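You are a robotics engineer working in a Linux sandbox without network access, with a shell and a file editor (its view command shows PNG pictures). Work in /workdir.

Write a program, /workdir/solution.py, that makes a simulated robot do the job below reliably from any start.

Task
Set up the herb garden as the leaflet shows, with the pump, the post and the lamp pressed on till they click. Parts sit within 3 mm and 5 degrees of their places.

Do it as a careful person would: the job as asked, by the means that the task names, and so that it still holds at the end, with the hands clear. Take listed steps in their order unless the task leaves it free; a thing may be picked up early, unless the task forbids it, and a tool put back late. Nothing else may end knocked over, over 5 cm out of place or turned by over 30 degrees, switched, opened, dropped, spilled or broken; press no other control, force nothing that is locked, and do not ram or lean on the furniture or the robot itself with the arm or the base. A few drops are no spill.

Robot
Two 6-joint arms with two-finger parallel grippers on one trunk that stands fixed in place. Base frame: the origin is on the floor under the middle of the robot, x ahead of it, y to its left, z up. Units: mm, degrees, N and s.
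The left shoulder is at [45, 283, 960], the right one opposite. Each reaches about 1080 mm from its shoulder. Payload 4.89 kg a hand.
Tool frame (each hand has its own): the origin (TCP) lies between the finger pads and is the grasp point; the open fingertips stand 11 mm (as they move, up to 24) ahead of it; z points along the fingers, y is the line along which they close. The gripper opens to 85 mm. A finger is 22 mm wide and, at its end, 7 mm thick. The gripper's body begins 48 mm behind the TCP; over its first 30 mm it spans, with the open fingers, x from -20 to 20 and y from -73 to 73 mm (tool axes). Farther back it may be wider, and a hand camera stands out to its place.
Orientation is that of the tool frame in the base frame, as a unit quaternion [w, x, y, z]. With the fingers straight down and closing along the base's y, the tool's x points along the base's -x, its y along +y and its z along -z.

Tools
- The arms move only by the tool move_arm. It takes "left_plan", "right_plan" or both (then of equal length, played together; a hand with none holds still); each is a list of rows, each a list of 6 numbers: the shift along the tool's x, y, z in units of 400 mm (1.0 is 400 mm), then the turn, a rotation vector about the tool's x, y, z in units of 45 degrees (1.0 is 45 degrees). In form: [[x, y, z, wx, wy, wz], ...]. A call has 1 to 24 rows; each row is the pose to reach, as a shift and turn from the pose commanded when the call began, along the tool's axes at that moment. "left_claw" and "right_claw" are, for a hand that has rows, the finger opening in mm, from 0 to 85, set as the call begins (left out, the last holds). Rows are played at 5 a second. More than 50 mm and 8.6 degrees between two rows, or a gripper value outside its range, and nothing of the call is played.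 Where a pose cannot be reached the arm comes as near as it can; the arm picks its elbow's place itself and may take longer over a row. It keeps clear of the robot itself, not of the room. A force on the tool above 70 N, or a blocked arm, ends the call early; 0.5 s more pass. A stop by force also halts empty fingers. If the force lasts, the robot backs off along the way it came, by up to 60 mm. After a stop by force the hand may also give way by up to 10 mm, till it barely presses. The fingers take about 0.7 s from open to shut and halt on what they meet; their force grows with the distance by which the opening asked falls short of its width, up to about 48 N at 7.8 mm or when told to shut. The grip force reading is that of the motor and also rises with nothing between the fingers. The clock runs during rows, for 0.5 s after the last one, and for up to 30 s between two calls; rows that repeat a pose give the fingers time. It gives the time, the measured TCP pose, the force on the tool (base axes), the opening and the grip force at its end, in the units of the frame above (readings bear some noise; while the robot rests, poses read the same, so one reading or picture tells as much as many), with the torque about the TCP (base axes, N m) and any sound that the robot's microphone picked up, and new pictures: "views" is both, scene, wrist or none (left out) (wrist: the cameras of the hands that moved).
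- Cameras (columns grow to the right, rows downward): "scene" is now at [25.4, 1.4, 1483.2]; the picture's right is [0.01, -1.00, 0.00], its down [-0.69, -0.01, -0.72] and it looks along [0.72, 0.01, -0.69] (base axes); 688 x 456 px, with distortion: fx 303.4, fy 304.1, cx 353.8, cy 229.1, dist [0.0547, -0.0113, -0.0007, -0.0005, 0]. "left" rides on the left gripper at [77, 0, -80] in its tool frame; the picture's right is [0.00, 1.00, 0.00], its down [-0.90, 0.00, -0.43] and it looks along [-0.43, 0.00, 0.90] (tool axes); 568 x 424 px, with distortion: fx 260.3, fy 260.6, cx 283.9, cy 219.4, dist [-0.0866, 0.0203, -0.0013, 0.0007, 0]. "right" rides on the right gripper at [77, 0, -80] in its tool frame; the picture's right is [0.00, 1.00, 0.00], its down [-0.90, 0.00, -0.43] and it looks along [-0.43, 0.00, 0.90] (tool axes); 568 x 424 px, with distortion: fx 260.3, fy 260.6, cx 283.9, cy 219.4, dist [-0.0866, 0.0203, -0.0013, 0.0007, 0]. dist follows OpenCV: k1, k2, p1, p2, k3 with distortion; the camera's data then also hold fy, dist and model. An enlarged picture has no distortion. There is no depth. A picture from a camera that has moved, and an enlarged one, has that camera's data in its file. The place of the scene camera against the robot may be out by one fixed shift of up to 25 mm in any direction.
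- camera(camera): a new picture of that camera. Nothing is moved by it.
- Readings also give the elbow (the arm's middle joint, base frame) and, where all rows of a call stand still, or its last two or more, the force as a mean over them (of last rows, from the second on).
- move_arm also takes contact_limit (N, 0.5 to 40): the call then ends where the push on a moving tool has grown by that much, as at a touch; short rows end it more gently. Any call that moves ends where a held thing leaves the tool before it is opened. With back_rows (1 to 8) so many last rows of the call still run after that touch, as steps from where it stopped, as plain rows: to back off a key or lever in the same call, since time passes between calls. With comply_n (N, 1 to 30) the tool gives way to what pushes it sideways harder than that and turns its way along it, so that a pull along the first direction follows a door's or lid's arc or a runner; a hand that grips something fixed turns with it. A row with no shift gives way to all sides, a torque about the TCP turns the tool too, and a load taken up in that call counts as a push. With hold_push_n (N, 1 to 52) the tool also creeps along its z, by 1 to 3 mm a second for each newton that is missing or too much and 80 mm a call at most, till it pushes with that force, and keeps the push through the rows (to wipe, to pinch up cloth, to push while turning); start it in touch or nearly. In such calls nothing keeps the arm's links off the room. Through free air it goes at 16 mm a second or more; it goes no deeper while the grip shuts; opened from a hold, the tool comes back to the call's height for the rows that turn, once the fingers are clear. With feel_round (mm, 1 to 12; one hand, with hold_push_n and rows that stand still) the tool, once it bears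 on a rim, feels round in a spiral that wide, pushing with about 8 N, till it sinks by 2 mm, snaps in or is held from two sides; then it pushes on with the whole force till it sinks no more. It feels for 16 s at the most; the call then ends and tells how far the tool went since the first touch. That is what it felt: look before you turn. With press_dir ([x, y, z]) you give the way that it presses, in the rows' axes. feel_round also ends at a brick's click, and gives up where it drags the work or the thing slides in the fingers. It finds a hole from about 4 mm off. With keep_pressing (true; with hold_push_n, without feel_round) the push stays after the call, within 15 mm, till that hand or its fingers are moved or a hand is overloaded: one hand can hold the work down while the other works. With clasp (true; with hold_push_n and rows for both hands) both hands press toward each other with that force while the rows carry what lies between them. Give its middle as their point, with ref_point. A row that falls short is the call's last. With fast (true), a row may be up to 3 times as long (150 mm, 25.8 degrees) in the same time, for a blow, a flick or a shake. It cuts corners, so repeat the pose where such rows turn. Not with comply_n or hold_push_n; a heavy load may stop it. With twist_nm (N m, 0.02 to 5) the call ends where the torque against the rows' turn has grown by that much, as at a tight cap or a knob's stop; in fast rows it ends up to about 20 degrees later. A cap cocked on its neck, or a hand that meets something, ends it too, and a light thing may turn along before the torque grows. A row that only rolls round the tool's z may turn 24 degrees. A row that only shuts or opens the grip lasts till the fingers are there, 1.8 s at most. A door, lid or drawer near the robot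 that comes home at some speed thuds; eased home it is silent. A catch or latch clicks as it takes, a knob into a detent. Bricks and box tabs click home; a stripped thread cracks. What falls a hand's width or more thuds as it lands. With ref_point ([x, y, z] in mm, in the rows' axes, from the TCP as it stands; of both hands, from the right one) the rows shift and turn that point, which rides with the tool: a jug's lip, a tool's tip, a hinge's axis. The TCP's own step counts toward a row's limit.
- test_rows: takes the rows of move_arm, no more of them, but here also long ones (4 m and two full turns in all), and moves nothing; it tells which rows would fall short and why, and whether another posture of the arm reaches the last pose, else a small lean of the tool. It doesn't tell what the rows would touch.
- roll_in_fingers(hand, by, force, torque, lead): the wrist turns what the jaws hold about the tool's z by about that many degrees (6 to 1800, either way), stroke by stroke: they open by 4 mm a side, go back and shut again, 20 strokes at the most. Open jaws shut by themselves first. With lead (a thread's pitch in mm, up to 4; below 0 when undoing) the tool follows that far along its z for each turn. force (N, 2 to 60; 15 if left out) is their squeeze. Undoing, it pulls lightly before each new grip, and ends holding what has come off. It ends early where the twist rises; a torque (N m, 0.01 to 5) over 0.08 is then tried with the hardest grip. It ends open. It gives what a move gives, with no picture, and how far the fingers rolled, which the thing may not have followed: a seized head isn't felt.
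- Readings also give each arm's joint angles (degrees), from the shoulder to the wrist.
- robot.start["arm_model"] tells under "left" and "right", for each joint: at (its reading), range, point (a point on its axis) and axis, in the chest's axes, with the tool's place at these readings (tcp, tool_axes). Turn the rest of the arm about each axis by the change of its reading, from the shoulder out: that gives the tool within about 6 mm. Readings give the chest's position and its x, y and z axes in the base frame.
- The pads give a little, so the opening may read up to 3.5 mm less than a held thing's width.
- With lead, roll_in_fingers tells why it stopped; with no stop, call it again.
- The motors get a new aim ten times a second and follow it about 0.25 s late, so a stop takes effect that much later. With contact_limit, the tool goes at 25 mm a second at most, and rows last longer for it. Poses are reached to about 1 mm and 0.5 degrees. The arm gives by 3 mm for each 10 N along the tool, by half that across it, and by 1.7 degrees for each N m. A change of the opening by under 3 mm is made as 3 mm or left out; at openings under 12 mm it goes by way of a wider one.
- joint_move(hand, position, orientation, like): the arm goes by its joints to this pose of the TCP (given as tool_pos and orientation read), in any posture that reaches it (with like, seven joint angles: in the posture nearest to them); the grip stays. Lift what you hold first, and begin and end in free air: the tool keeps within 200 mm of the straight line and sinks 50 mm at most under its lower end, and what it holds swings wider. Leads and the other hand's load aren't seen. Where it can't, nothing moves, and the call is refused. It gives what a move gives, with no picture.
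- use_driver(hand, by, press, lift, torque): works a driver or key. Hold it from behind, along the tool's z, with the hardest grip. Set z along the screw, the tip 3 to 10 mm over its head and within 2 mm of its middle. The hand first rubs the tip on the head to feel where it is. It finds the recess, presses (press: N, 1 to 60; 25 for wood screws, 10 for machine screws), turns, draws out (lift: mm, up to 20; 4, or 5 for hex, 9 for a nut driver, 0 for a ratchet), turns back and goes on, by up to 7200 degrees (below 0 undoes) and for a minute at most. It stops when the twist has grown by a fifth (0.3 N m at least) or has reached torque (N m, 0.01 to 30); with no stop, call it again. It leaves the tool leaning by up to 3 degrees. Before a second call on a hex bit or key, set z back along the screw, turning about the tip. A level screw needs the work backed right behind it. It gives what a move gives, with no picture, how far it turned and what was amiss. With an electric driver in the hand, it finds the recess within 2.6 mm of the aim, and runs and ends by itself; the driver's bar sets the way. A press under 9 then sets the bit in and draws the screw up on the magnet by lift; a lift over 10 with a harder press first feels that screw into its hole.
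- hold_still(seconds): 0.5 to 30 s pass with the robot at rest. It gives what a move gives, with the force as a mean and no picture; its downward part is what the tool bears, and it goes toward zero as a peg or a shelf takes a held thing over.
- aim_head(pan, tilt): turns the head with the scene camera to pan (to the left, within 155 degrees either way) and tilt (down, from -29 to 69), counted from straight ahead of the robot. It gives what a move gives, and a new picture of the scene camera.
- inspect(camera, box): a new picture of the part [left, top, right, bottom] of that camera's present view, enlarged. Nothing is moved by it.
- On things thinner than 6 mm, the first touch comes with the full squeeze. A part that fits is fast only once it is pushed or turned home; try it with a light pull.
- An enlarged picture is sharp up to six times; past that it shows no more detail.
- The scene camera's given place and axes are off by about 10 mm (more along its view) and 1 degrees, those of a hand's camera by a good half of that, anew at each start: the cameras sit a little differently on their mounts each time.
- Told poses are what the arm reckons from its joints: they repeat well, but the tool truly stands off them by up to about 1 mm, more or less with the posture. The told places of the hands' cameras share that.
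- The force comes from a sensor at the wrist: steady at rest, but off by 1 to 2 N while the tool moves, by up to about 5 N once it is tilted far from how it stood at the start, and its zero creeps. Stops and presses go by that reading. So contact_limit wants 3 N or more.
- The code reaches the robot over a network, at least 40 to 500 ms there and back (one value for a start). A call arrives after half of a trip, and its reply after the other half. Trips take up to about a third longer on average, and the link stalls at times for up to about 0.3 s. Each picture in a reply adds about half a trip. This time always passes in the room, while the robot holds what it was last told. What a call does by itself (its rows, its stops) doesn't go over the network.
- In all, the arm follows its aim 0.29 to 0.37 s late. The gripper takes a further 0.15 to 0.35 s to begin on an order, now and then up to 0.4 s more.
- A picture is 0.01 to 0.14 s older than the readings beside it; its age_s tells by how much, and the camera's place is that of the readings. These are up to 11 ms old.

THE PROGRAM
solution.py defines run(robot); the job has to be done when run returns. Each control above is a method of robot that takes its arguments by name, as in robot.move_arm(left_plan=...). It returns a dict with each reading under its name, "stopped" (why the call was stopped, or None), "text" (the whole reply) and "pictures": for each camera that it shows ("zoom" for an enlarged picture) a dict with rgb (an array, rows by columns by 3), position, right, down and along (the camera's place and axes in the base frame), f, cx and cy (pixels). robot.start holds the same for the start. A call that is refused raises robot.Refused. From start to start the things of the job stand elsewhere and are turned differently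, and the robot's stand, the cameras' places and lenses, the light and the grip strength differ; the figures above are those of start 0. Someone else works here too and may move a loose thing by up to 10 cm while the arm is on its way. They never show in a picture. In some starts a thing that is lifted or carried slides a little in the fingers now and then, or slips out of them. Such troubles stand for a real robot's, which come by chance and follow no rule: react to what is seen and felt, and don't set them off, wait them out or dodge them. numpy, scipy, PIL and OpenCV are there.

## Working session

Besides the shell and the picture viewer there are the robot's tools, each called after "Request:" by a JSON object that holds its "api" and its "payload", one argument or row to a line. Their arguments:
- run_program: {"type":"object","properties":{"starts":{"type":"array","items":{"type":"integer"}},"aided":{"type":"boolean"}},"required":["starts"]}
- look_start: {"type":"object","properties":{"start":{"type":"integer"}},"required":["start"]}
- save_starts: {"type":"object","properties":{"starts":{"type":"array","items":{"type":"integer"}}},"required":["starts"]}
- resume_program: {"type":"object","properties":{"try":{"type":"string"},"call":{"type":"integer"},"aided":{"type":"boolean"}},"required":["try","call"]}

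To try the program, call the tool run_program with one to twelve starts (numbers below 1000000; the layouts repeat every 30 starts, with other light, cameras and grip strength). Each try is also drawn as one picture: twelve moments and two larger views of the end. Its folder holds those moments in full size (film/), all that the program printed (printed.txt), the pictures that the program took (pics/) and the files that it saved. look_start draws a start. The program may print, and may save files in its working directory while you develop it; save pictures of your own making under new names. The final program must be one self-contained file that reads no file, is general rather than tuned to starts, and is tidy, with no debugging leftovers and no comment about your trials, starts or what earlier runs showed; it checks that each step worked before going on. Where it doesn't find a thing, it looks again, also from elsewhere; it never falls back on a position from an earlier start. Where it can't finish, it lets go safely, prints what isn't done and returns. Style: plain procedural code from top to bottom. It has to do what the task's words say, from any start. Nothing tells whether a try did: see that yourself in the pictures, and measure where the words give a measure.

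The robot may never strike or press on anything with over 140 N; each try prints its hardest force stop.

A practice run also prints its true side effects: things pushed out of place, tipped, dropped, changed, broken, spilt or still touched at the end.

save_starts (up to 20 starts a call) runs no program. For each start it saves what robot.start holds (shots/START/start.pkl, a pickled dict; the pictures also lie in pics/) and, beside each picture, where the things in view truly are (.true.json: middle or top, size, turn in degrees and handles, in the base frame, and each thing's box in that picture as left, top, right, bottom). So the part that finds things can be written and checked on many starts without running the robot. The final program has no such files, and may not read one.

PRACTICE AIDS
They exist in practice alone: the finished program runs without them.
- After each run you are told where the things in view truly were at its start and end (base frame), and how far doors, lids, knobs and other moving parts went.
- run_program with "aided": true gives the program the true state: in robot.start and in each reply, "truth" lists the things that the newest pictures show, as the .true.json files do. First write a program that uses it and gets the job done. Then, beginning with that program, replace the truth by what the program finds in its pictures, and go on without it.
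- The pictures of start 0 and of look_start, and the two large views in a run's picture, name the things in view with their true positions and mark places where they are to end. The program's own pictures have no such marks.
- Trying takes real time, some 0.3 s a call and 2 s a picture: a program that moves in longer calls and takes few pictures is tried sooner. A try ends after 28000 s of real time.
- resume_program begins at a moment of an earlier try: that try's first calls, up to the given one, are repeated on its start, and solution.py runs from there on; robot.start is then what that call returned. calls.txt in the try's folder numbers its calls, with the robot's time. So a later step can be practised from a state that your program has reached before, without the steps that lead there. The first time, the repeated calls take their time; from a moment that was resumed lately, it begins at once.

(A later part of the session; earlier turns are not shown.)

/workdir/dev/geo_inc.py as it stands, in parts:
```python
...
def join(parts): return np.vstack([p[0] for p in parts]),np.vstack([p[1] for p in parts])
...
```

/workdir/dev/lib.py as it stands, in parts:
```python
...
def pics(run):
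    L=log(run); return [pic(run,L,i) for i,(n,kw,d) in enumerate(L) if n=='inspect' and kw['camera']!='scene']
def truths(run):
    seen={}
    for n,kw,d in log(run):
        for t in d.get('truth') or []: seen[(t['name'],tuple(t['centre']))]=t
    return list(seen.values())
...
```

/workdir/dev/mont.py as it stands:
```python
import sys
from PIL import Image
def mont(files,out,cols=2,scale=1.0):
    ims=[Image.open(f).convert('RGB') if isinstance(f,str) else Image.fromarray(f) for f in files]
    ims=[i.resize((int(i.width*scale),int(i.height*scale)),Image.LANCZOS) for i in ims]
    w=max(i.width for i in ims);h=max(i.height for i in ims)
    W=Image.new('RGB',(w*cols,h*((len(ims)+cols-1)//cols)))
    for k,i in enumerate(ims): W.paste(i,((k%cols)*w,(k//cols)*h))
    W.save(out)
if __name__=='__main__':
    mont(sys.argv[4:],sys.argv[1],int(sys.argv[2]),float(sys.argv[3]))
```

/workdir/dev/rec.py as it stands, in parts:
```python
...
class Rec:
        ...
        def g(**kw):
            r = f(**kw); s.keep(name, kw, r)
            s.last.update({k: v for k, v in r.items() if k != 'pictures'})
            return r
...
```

Request:
{"api": "run_program", "payload": {
  "starts": [21,22,23,24,25,26,27,28,29],
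  "aided": true
}}

```text
start 21: the program ran to its end; ended at 99 s after 49 calls; force stops 0; side effects: none; picture: runs/017_start21/film.png
truly, at the start (base frame, mm): garden tank middle [857.0, 74.0, 777.0], turned -87.0 degrees; planting deck middle [739.0, 398.0, 756.0], turned -88.0 degrees; green pod basket middle [725.0, -122.0, 764.0], turned -90.0 degrees; peat plug middle [780.0, -122.0, 767.0], turned -90.0 degrees; pod dome middle [842.0, -122.0, 765.0], turned -90.0 degrees; green pod basket middle [660.0, -200.0, 759.0], turned -136.0 degrees; peat plug middle [780.0, -176.0, 767.0], turned -90.0 degrees; pod dome middle [842.0, -176.0, 765.0], turned -90.0 degrees; green pod basket middle [651.0, -269.0, 759.0], turned 41.0 degrees; peat plug middle [727.0, -176.0, 767.0], turned -144.0 degrees; pod dome middle [842.0, -230.0, 765.0], turned -90.0 degrees; yellow pod basket middle [675.0, -135.0, 759.0], turned 178.0 degrees; peat plug middle [780.0, -284.0, 767.0], turned -90.0 degrees; pod dome middle [982.0, -188.0, 747.0], turned -25.0 degrees; yellow pod basket middle [725.0, -338.0, 764.0], turned -90.0 degrees; peat plug middle [948.0, -388.0, 762.0], turned 34.0 degrees
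truly, at the end (base frame, mm): garden tank middle [857.0, 74.0, 777.0], turned -87.0 degrees; planting deck middle [739.0, 398.0, 756.0], turned -88.0 degrees; green pod basket middle [725.0, -122.0, 764.0], turned -90.0 degrees; peat plug middle [780.0, -122.0, 767.0], turned -90.0 degrees; pod dome middle [842.0, -122.0, 765.0], turned -90.0 degrees; green pod basket middle [660.0, -200.0, 759.0], turned -136.0 degrees; peat plug middle [780.0, -176.0, 767.0], turned -90.0 degrees; pod dome middle [842.0, -176.0, 765.0], turned -90.0 degrees; green pod basket middle [651.0, -269.0, 759.0], turned 41.0 degrees; peat plug middle [727.0, -176.0, 767.0], turned -144.0 degrees; pod dome middle [842.0, -230.0, 765.0], turned -90.0 degrees; yellow pod basket middle [675.0, -135.0, 759.0], turned 178.0 degrees; peat plug middle [780.0, -284.0, 767.0], turned -90.0 degrees; yellow pod basket middle [725.0, -338.0, 764.0], turned -90.0 degrees; filler stopper middle [910.0, -122.0, 750.0], turned -90.0 degrees; lamp post middle [910.0, -230.0, 835.0], turned -90.0 degrees

start 22: the program ran to its end; ended at 81 s after 47 calls; force stops 0; side effects: none; picture: runs/017_start22/film.png
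truly, at the start (base frame, mm): garden tank middle [836.0, 1.0, 777.0], turned 173.0 degrees; planting deck middle [745.0, 331.0, 756.0], turned -96.0 degrees; green pod basket middle [635.0, -177.0, 759.0], turned -158.0 degrees; peat plug middle [626.0, -473.0, 762.0], turned -116.0 degrees; pod dome middle [792.0, -222.0, 765.0], turned -90.0 degrees; green pod basket middle [607.0, -259.0, 759.0], turned 25.0 degrees; peat plug middle [730.0, -276.0, 767.0], turned -90.0 degrees; pod dome middle [792.0, -276.0, 765.0], turned -90.0 degrees; green pod basket middle [675.0, -384.0, 764.0], turned -90.0 degrees; peat plug middle [612.0, -314.0, 762.0], turned 164.0 degrees; pod dome middle [676.0, -314.0, 765.0], turned -53.0 degrees; yellow pod basket middle [935.0, -288.0, 759.0], turned -73.0 degrees; peat plug middle [608.0, -362.0, 762.0], turned 31.0 degrees; pod dome middle [792.0, -384.0, 765.0], turned -90.0 degrees; yellow pod basket middle [675.0, -438.0, 764.0], turned -90.0 degrees; peat plug middle [691.0, -488.0, 762.0], turned 163.0 degrees
truly, at the end (base frame, mm): garden tank middle [836.0, 1.0, 777.0], turned 173.0 degrees; planting deck middle [745.0, 331.0, 756.0], turned -96.0 degrees; green pod basket middle [635.0, -177.0, 759.0], turned -158.0 degrees; pod dome middle [792.0, -222.0, 765.0], turned -90.0 degrees; green pod basket middle [607.0, -259.0, 759.0], turned 25.0 degrees; peat plug middle [730.0, -276.0, 767.0], turned -90.0 degrees; pod dome middle [792.0, -276.0, 765.0], turned -90.0 degrees; peat plug middle [612.0, -314.0, 762.0], turned 164.0 degrees; pod dome middle [676.0, -314.0, 765.0], turned -53.0 degrees; yellow pod basket middle [935.0, -288.0, 759.0], turned -73.0 degrees; peat plug middle [608.0, -362.0, 762.0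], turned 31.0 degrees; filler stopper middle [860.0, -222.0, 750.0], turned -90.0 degrees; lamp hood middle [910.0, 251.0, 756.0], turned -104.0 degrees

start 23: the program ran to its end; ended at 96 s after 50 calls; force stops 0; side effects: none; picture: runs/017_start23/film.png
truly, at the start (base frame, mm): garden tank middle [803.0, 122.0, 777.0], turned 179.0 degrees; planting deck middle [726.0, 435.0, 756.0], turned -91.0 degrees; green pod basket middle [725.0, -122.0, 764.0], turned -90.0 degrees; peat plug middle [779.0, -81.0, 762.0], turned -118.0 degrees; pod dome middle [887.0, -1.0, 747.0], turned -163.0 degrees; green pod basket middle [725.0, -230.0, 764.0], turned -90.0 degrees; peat plug middle [1002.0, -194.0, 762.0], turned -91.0 degrees; pod dome middle [842.0, -176.0, 765.0], turned -90.0 degrees; green pod basket middle [725.0, -284.0, 764.0], turned -90.0 degrees; peat plug middle [670.0, -150.0, 762.0], turned 69.0 degrees; pod dome middle [655.0, -252.0, 747.0], turned -37.0 degrees; yellow pod basket middle [725.0, -176.0, 764.0], turned -90.0 degrees; peat plug middle [780.0, -284.0, 767.0], turned -90.0 degrees; pod dome middle [942.0, -184.0, 765.0], turned -8.0 degrees; yellow pod basket middle [697.0, -389.0, 759.0], turned 40.0 degrees; peat plug middle [676.0, -330.0, 762.0], turned -12.0 degrees
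truly, at the end (base frame, mm): garden tank middle [803.0, 122.0, 777.0], turned 179.0 degrees; planting deck middle [726.0, 435.0, 756.0], turned -91.0 degrees; green pod basket middle [725.0, -122.0, 764.0], turned -90.0 degrees; peat plug middle [779.0, -81.0, 762.0], turned -118.0 degrees; pod dome middle [887.0, -1.0, 747.0], turned -163.0 degrees; green pod basket middle [725.0, -230.0, 764.0], turned -90.0 degrees; peat plug middle [1002.0, -194.0, 762.0], turned -91.0 degrees; pod dome middle [842.0, -176.0, 765.0], turned -90.0 degrees; peat plug middle [670.0, -150.0, 762.0], turned 69.0 degrees; pod dome middle [655.0, -252.0, 747.0], turned -37.0 degrees; yellow pod basket middle [725.0, -176.0, 764.0], turned -90.0 degrees; pod dome middle [942.0, -184.0, 765.0], turned -8.0 degrees; filler stopper middle [989.0, -83.0, 744.0], turned -88.0 degrees; lamp post middle [910.0, -230.0, 835.0], turned -90.0 degrees; lamp hood middle [924.0, 415.0, 747.0], turned 111.0 degrees; top bedroom chest drawer middle [300.0, -721.0, 1037.0], slid to 0.0 (shut 0.0, open 313.0)
truly, parts that move: top bedroom chest drawer slides from 0 (shut) to 313 (open) mm: 0 at the start, 0 to 0 on the way, 0 at the end

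start 24: the program ran to its end; ended at 99 s after 51 calls; force stops 0; side effects: none; picture: runs/017_start24/film.png
truly, at the start (base frame, mm): garden tank middle [879.0, 36.0, 777.0], turned -31.0 degrees; planting deck middle [756.0, 354.0, 756.0], turned -84.0 degrees; green pod basket middle [677.0, -160.0, 759.0], turned -7.0 degrees; peat plug middle [780.0, -172.0, 767.0], turned -90.0 degrees; pod dome middle [842.0, -172.0, 765.0], turned -90.0 degrees; green pod basket middle [725.0, -280.0, 764.0], turned -90.0 degrees; peat plug middle [658.0, -270.0, 762.0], turned -32.0 degrees; pod dome middle [842.0, -226.0, 765.0], turned -90.0 degrees; green pod basket middle [725.0, -334.0, 764.0], turned -90.0 degrees; peat plug middle [666.0, -338.0, 762.0], turned -157.0 degrees; pod dome middle [842.0, -280.0, 765.0], turned -90.0 degrees; yellow pod basket middle [725.0, -226.0, 764.0], turned -90.0 degrees; peat plug middle [780.0, -334.0, 767.0], turned -90.0 degrees; pod dome middle [1008.0, -241.0, 747.0], turned 24.0 degrees; yellow pod basket middle [764.0, -435.0, 759.0], turned -28.0 degrees; peat plug middle [780.0, -388.0, 767.0], turned -90.0 degrees
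truly, at the end (base frame, mm): garden tank middle [879.0, 36.0, 777.0], turned -31.0 degrees; planting deck middle [756.0, 354.0, 756.0], turned -84.0 degrees; green pod basket middle [677.0, -160.0, 759.0], turned -7.0 degrees; peat plug middle [780.0, -172.0, 767.0], turned -90.0 degrees; pod dome middle [842.0, -172.0, 765.0], turned -90.0 degrees; green pod basket middle [725.0, -280.0, 764.0], turned -90.0 degrees; peat plug middle [658.0, -270.0, 762.0], turned -32.0 degrees; pod dome middle [842.0, -226.0, 765.0], turned -90.0 degrees; peat plug middle [666.0, -338.0, 762.0], turned -157.0 degrees; pod dome middle [842.0, -280.0, 765.0], turned -90.0 degrees; yellow pod basket middle [725.0, -226.0, 764.0], turned -90.0 degrees; pod dome middle [1008.0, -241.0, 747.0], turned 24.0 degrees; filler stopper middle [982.0, -167.0, 744.0], turned 163.0 degrees; lamp post middle [910.0, -280.0, 835.0], turned -90.0 degrees; lamp hood middle [939.0, 420.0, 746.0], turned 91.0 degrees

start 25: the program ran to its end; ended at 79 s after 47 calls; force stops 0; side effects: none; picture: runs/017_start25/film.png
truly, at the start (base frame, mm): garden tank middle [768.0, 98.0, 777.0], turned -166.0 degrees; planting deck middle [708.0, 455.0, 756.0], turned -97.0 degrees; green pod basket middle [675.0, -122.0, 764.0], turned -90.0 degrees; peat plug middle [730.0, -122.0, 767.0], turned -90.0 degrees; pod dome middle [792.0, -122.0, 765.0], turned -90.0 degrees; green pod basket middle [603.0, -157.0, 759.0], turned 50.0 degrees; peat plug middle [730.0, -176.0, 767.0], turned -90.0 degrees; pod dome middle [933.0, -162.0, 747.0], turned -50.0 degrees; green pod basket middle [675.0, -284.0, 764.0], turned -90.0 degrees; peat plug middle [730.0, -230.0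, 767.0], turned -90.0 degrees; pod dome middle [848.0, -181.0, 765.0], turned 8.0 degrees; yellow pod basket middle [609.0, -319.0, 759.0], turned -87.0 degrees; peat plug middle [730.0, -284.0, 767.0], turned -90.0 degrees; pod dome middle [618.0, -255.0, 747.0], turned -164.0 degrees; yellow pod basket middle [630.0, -372.0, 759.0], turned -78.0 degrees; peat plug middle [730.0, -338.0, 767.0], turned -90.0 degrees
truly, at the end (base frame, mm): garden tank middle [768.0, 98.0, 777.0], turned -166.0 degrees; planting deck middle [708.0, 455.0, 756.0], turned -97.0 degrees; green pod basket middle [675.0, -122.0, 764.0], turned -90.0 degrees; peat plug middle [730.0, -122.0, 767.0], turned -90.0 degrees; pod dome middle [792.0, -122.0, 765.0], turned -90.0 degrees; green pod basket middle [603.0, -157.0, 759.0], turned 50.0 degrees; peat plug middle [730.0, -176.0, 767.0], turned -90.0 degrees; pod dome middle [933.0, -162.0, 747.0], turned -50.0 degrees; green pod basket middle [675.0, -284.0, 764.0], turned -90.0 degrees; peat plug middle [730.0, -230.0, 767.0], turned -90.0 degrees; pod dome middle [848.0, -181.0, 765.0], turned 8.0 degrees; yellow pod basket middle [609.0, -319.0, 759.0], turned -87.0 degrees; pod dome middle [618.0, -255.0, 747.0], turned -164.0 degrees; filler stopper middle [951.0, -61.0, 744.0], turned -140.0 degrees; lamp post middle [860.0, -230.0, 835.0], turned -90.0 degrees; lamp hood middle [898.0, 438.0, 745.0], turned 85.0 degrees
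truly, parts that move: top bedroom chest drawer slides from 0 (shut) to 313 (open) mm: 0 at the start, 0 to 0 on the way, 0 at the end

start 26: the program ran to its end; ended at 74 s after 47 calls; force stops 0; side effects: none; picture: runs/017_start26/film.png
truly, at the start (base frame, mm): garden tank middle [757.0, 67.0, 777.0], turned 176.0 degrees; planting deck middle [708.0, 437.0, 756.0], turned -93.0 degrees; green pod basket middle [675.0, -122.0, 764.0], turned -90.0 degrees; peat plug middle [730.0, -122.0, 767.0], turned -90.0 degrees; pod dome middle [792.0, -122.0, 765.0], turned -90.0 degrees; green pod basket middle [933.0, -139.0, 759.0], turned -8.0 degrees; peat plug middle [676.0, -283.0, 767.0], turned -94.0 degrees; pod dome middle [745.0, -218.0, 765.0], turned 70.0 degrees; green pod basket middle [605.0, -297.0, 759.0], turned -112.0 degrees; peat plug middle [627.0, -238.0, 762.0], turned -146.0 degrees; pod dome middle [921.0, -199.0, 747.0], turned -3.0 degrees; yellow pod basket middle [614.0, -167.0, 759.0], turned -157.0 degrees; peat plug middle [674.0, -176.0, 767.0], turned 136.0 degrees; pod dome middle [792.0, -284.0, 765.0], turned -90.0 degrees; yellow pod basket middle [631.0, -364.0, 759.0], turned -61.0 degrees; peat plug middle [730.0, -338.0, 767.0], turned -90.0 degrees
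truly, at the end (base frame, mm): garden tank middle [757.0, 67.0, 777.0], turned 176.0 degrees; planting deck middle [708.0, 437.0, 756.0], turned -93.0 degrees; peat plug middle [730.0, -122.0, 767.0], turned -90.0 degrees; pod dome middle [792.0, -122.0, 765.0], turned -90.0 degrees; filler stopper middle [944.0, -58.0, 744.0], turned -51.0 degrees; lamp hood middle [862.0, 428.0, 756.0], turned -93.0 degrees; top bedroom chest drawer middle [250.0, -721.0, 1037.0], slid to 0.0 (shut 0.0, open 313.0)
truly, parts that move: top bedroom chest drawer slides from 0 (shut) to 313 (open) mm: 0 at the start, 0 to 0 on the way, 0 at the end

start 27: the program ran to its end; ended at 73 s after 46 calls; force stops 0; side effects: none; picture: runs/017_start27/film.png
truly, at the start (base frame, mm): garden tank middle [829.0, -11.0, 777.0], turned 178.0 degrees; planting deck middle [702.0, 356.0, 756.0], turned -91.0 degrees; green pod basket middle [675.0, -172.0, 764.0], turned -90.0 degrees; peat plug middle [627.0, -142.0, 762.0], turned 132.0 degrees; pod dome middle [963.0, -471.0, 747.0], turned -124.0 degrees; green pod basket middle [675.0, -280.0, 764.0], turned -90.0 degrees; peat plug middle [730.0, -226.0, 767.0], turned -90.0 degrees; pod dome middle [792.0, -226.0, 765.0], turned -90.0 degrees; green pod basket middle [610.0, -349.0, 759.0], turned -154.0 degrees; peat plug middle [606.0, -228.0, 762.0], turned -90.0 degrees; pod dome middle [792.0, -280.0, 765.0], turned -90.0 degrees; yellow pod basket middle [608.0, -278.0, 759.0], turned -162.0 degrees; peat plug middle [612.0, -187.0, 762.0], turned 93.0 degrees; pod dome middle [732.0, -298.0, 765.0], turned -28.0 degrees; yellow pod basket middle [642.0, -437.0, 759.0], turned -49.0 degrees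; peat plug middle [730.0, -388.0, 767.0], turned -90.0 degrees
truly, at the end (base frame, mm): garden tank middle [829.0, -11.0, 777.0], turned 178.0 degrees; planting deck middle [702.0, 356.0, 756.0], turned -91.0 degrees; green pod basket middle [675.0, -172.0, 764.0], turned -90.0 degrees; peat plug middle [627.0, -142.0, 762.0], turned 132.0 degrees; green pod basket middle [675.0, -280.0, 764.0], turned -90.0 degrees; peat plug middle [730.0, -226.0, 767.0], turned -90.0 degrees; pod dome middle [792.0, -226.0, 765.0], turned -90.0 degrees; green pod basket middle [610.0, -349.0, 759.0], turned -154.0 degrees; peat plug middle [606.0, -228.0, 762.0], turned -90.0 degrees; pod dome middle [792.0, -280.0, 765.0], turned -90.0 degrees; yellow pod basket middle [608.0, -278.0, 759.0], turned -162.0 degrees; peat plug middle [612.0, -187.0, 762.0], turned 93.0 degrees; pod dome middle [732.0, -298.0, 765.0], turned -28.0 degrees; filler stopper middle [860.0, -172.0, 750.0], turned -90.0 degrees; lamp hood middle [858.0, 315.0, 756.0], turned -85.0 degrees

start 28: the program ran to its end; ended at 93 s after 47 calls; force stops 0; side effects: none; picture: runs/017_start28/film.png
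truly, at the start (base frame, mm): garden tank middle [810.0, -23.0, 777.0], turned -102.0 degrees; planting deck middle [768.0, 322.0, 756.0], turned -80.0 degrees; green pod basket middle [725.0, -222.0, 764.0], turned -90.0 degrees; peat plug middle [780.0, -222.0, 767.0], turned -90.0 degrees; pod dome middle [842.0, -222.0, 765.0], turned -90.0 degrees; green pod basket middle [671.0, -394.0, 759.0], turned 167.0 degrees; peat plug middle [780.0, -276.0, 767.0], turned -90.0 degrees; pod dome middle [842.0, -276.0, 765.0], turned -90.0 degrees; green pod basket middle [725.0, -384.0, 764.0], turned -90.0 degrees; peat plug middle [663.0, -318.0, 762.0], turned -146.0 degrees; pod dome middle [842.0, -330.0, 765.0], turned -90.0 degrees; yellow pod basket middle [667.0, -261.0, 759.0], turned -173.0 degrees; peat plug middle [780.0, -384.0, 767.0], turned -90.0 degrees; pod dome middle [842.0, -384.0, 765.0], turned -90.0 degrees; yellow pod basket middle [769.0, -487.0, 759.0], turned 140.0 degrees; peat plug middle [780.0, -438.0, 767.0], turned -90.0 degrees
truly, at the end (base frame, mm): garden tank middle [810.0, -23.0, 777.0], turned -102.0 degrees; planting deck middle [768.0, 322.0, 756.0], turned -80.0 degrees; green pod basket middle [725.0, -222.0, 764.0], turned -90.0 degrees; peat plug middle [780.0, -222.0, 767.0], turned -90.0 degrees; pod dome middle [842.0, -222.0, 765.0], turned -90.0 degrees; green pod basket middle [671.0, -394.0, 759.0], turned 167.0 degrees; peat plug middle [780.0, -276.0, 767.0], turned -90.0 degrees; pod dome middle [842.0, -276.0, 765.0], turned -90.0 degrees; peat plug middle [663.0, -318.0, 762.0], turned -146.0 degrees; yellow pod basket middle [667.0, -261.0, 759.0], turned -173.0 degrees; lamp hood middle [942.0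, 293.0, 756.0], turned -70.0 degrees

start 29: the program ran to its end; ended at 88 s after 49 calls; force stops 0; side effects: none; picture: runs/017_start29/film.png
truly, at the start (base frame, mm): garden tank middle [772.0, 114.0, 777.0], turned 176.0 degrees; planting deck middle [702.0, 432.0, 756.0], turned -90.0 degrees; green pod basket middle [871.0, -379.0, 759.0], turned -123.0 degrees; peat plug middle [708.0, -134.0, 767.0], turned -78.0 degrees; pod dome middle [769.0, -121.0, 765.0], turned -78.0 degrees; green pod basket middle [612.0, -281.0, 759.0], turned -27.0 degrees; peat plug middle [720.0, -187.0, 767.0], turned -78.0 degrees; pod dome middle [780.0, -174.0, 765.0], turned -78.0 degrees; green pod basket middle [602.0, -155.0, 759.0], turned 9.0 degrees; peat plug middle [954.0, -146.0, 762.0], turned 163.0 degrees; pod dome middle [791.0, -227.0, 765.0], turned -78.0 degrees; yellow pod basket middle [919.0, -202.0, 759.0], turned -18.0 degrees; peat plug middle [742.0, -292.0, 767.0], turned -78.0 degrees; pod dome middle [681.0, -254.0, 765.0], turned -114.0 degrees; yellow pod basket middle [626.0, -367.0, 759.0], turned 102.0 degrees; peat plug middle [633.0, -91.0, 762.0], turned -170.0 degrees
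truly, at the end (base frame, mm): garden tank middle [772.0, 114.0, 777.0], turned 176.0 degrees; planting deck middle [702.0, 432.0, 756.0], turned -90.0 degrees; peat plug middle [708.0, -134.0, 767.0], turned -78.0 degrees; pod dome middle [769.0, -121.0, 765.0], turned -78.0 degrees; green pod basket middle [612.0, -281.0, 759.0], turned -27.0 degrees; peat plug middle [720.0, -187.0, 767.0], turned -78.0 degrees; pod dome middle [780.0, -174.0, 765.0], turned -78.0 degrees; green pod basket middle [602.0, -155.0, 759.0], turned 9.0 degrees; peat plug middle [954.0, -146.0, 762.0], turned 163.0 degrees; pod dome middle [791.0, -227.0, 765.0], turned -78.0 degrees; yellow pod basket middle [919.0, -202.0, 759.0], turned -18.0 degrees; pod dome middle [681.0, -254.0, 765.0], turned -114.0 degrees; peat plug middle [633.0, -91.0, 762.0], turned -170.0 degrees; filler stopper middle [949.0, -89.0, 744.0], turned 50.0 degrees; lamp post middle [858.0, -213.0, 835.0], turned -78.0 degrees; lamp hood middle [910.0, 446.0, 748.0], turned -123.0 degrees
```

```bash
cd /workdir
cat >> dev/lib.py <<'EOF'
RUNS={s:'/workdir/runs/%03d_start%d'%(14 if s==0 else 15 if s<=10 else 16 if s<=20 else 17,s) for s in range(30)}
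EOF
python3 - <<'EOF'
exec(open('/workdir/dev/lib.py').read())
for s,r in RUNS.items():
    T=truths(r); g=lambda n:[t for t in T if t['name']==n]
    f=lambda n:' '.join('%s y%d t%d'%([int(v) for v in t['centre']],t['yaw'],t['tilt']) for t in g(n)) or '-'
    print(s,len(T),len(pics(r)),'pump',f('water pump'),'| lamp',f('lamp hood'),'| odd',[(t['name'][-6:],[int(v) for v in t['centre']],t['tilt']) for t in T if t['tilt']>2 and t['name'] not in('water pump','lamp hood')], len(g('pod dome')))
EOF
```

```text
0 21 17 pump [860, -380, 782] y-90 t0 | lamp [850, 437, 756] y-83 t9 | odd [] 5
1 21 17 pump [948, -348, 747] y-14 t90 | lamp [881, 426, 756] y-93 t0 | odd [('d dome', [773, -495, 747], 180)] 5
2 21 17 pump [884, -331, 765] y-108 t88 | lamp [888, 335, 747] y95 t15 | odd [] 5Traceback (most recent call last):
  File "<stdin>", line 5, in <module>
KeyError: 'tilt'
```

```bash
cd /workdir; ls; ls src dev
```

```text
__pycache__
build.sh
dev
mk.sh
pics
runs
shots
solution.py
src
start0
v
dev:
base.py
c1.py
cal.py
data.py
e1.py
e2.py
e3.py
e4.py
e5.py
e6.py
e7.py
e8.py
geo.py
geo_inc.py
lib.py
mont.py
phys.py
rec.py
t.py

src:
a_base.py
b_camera.py
```

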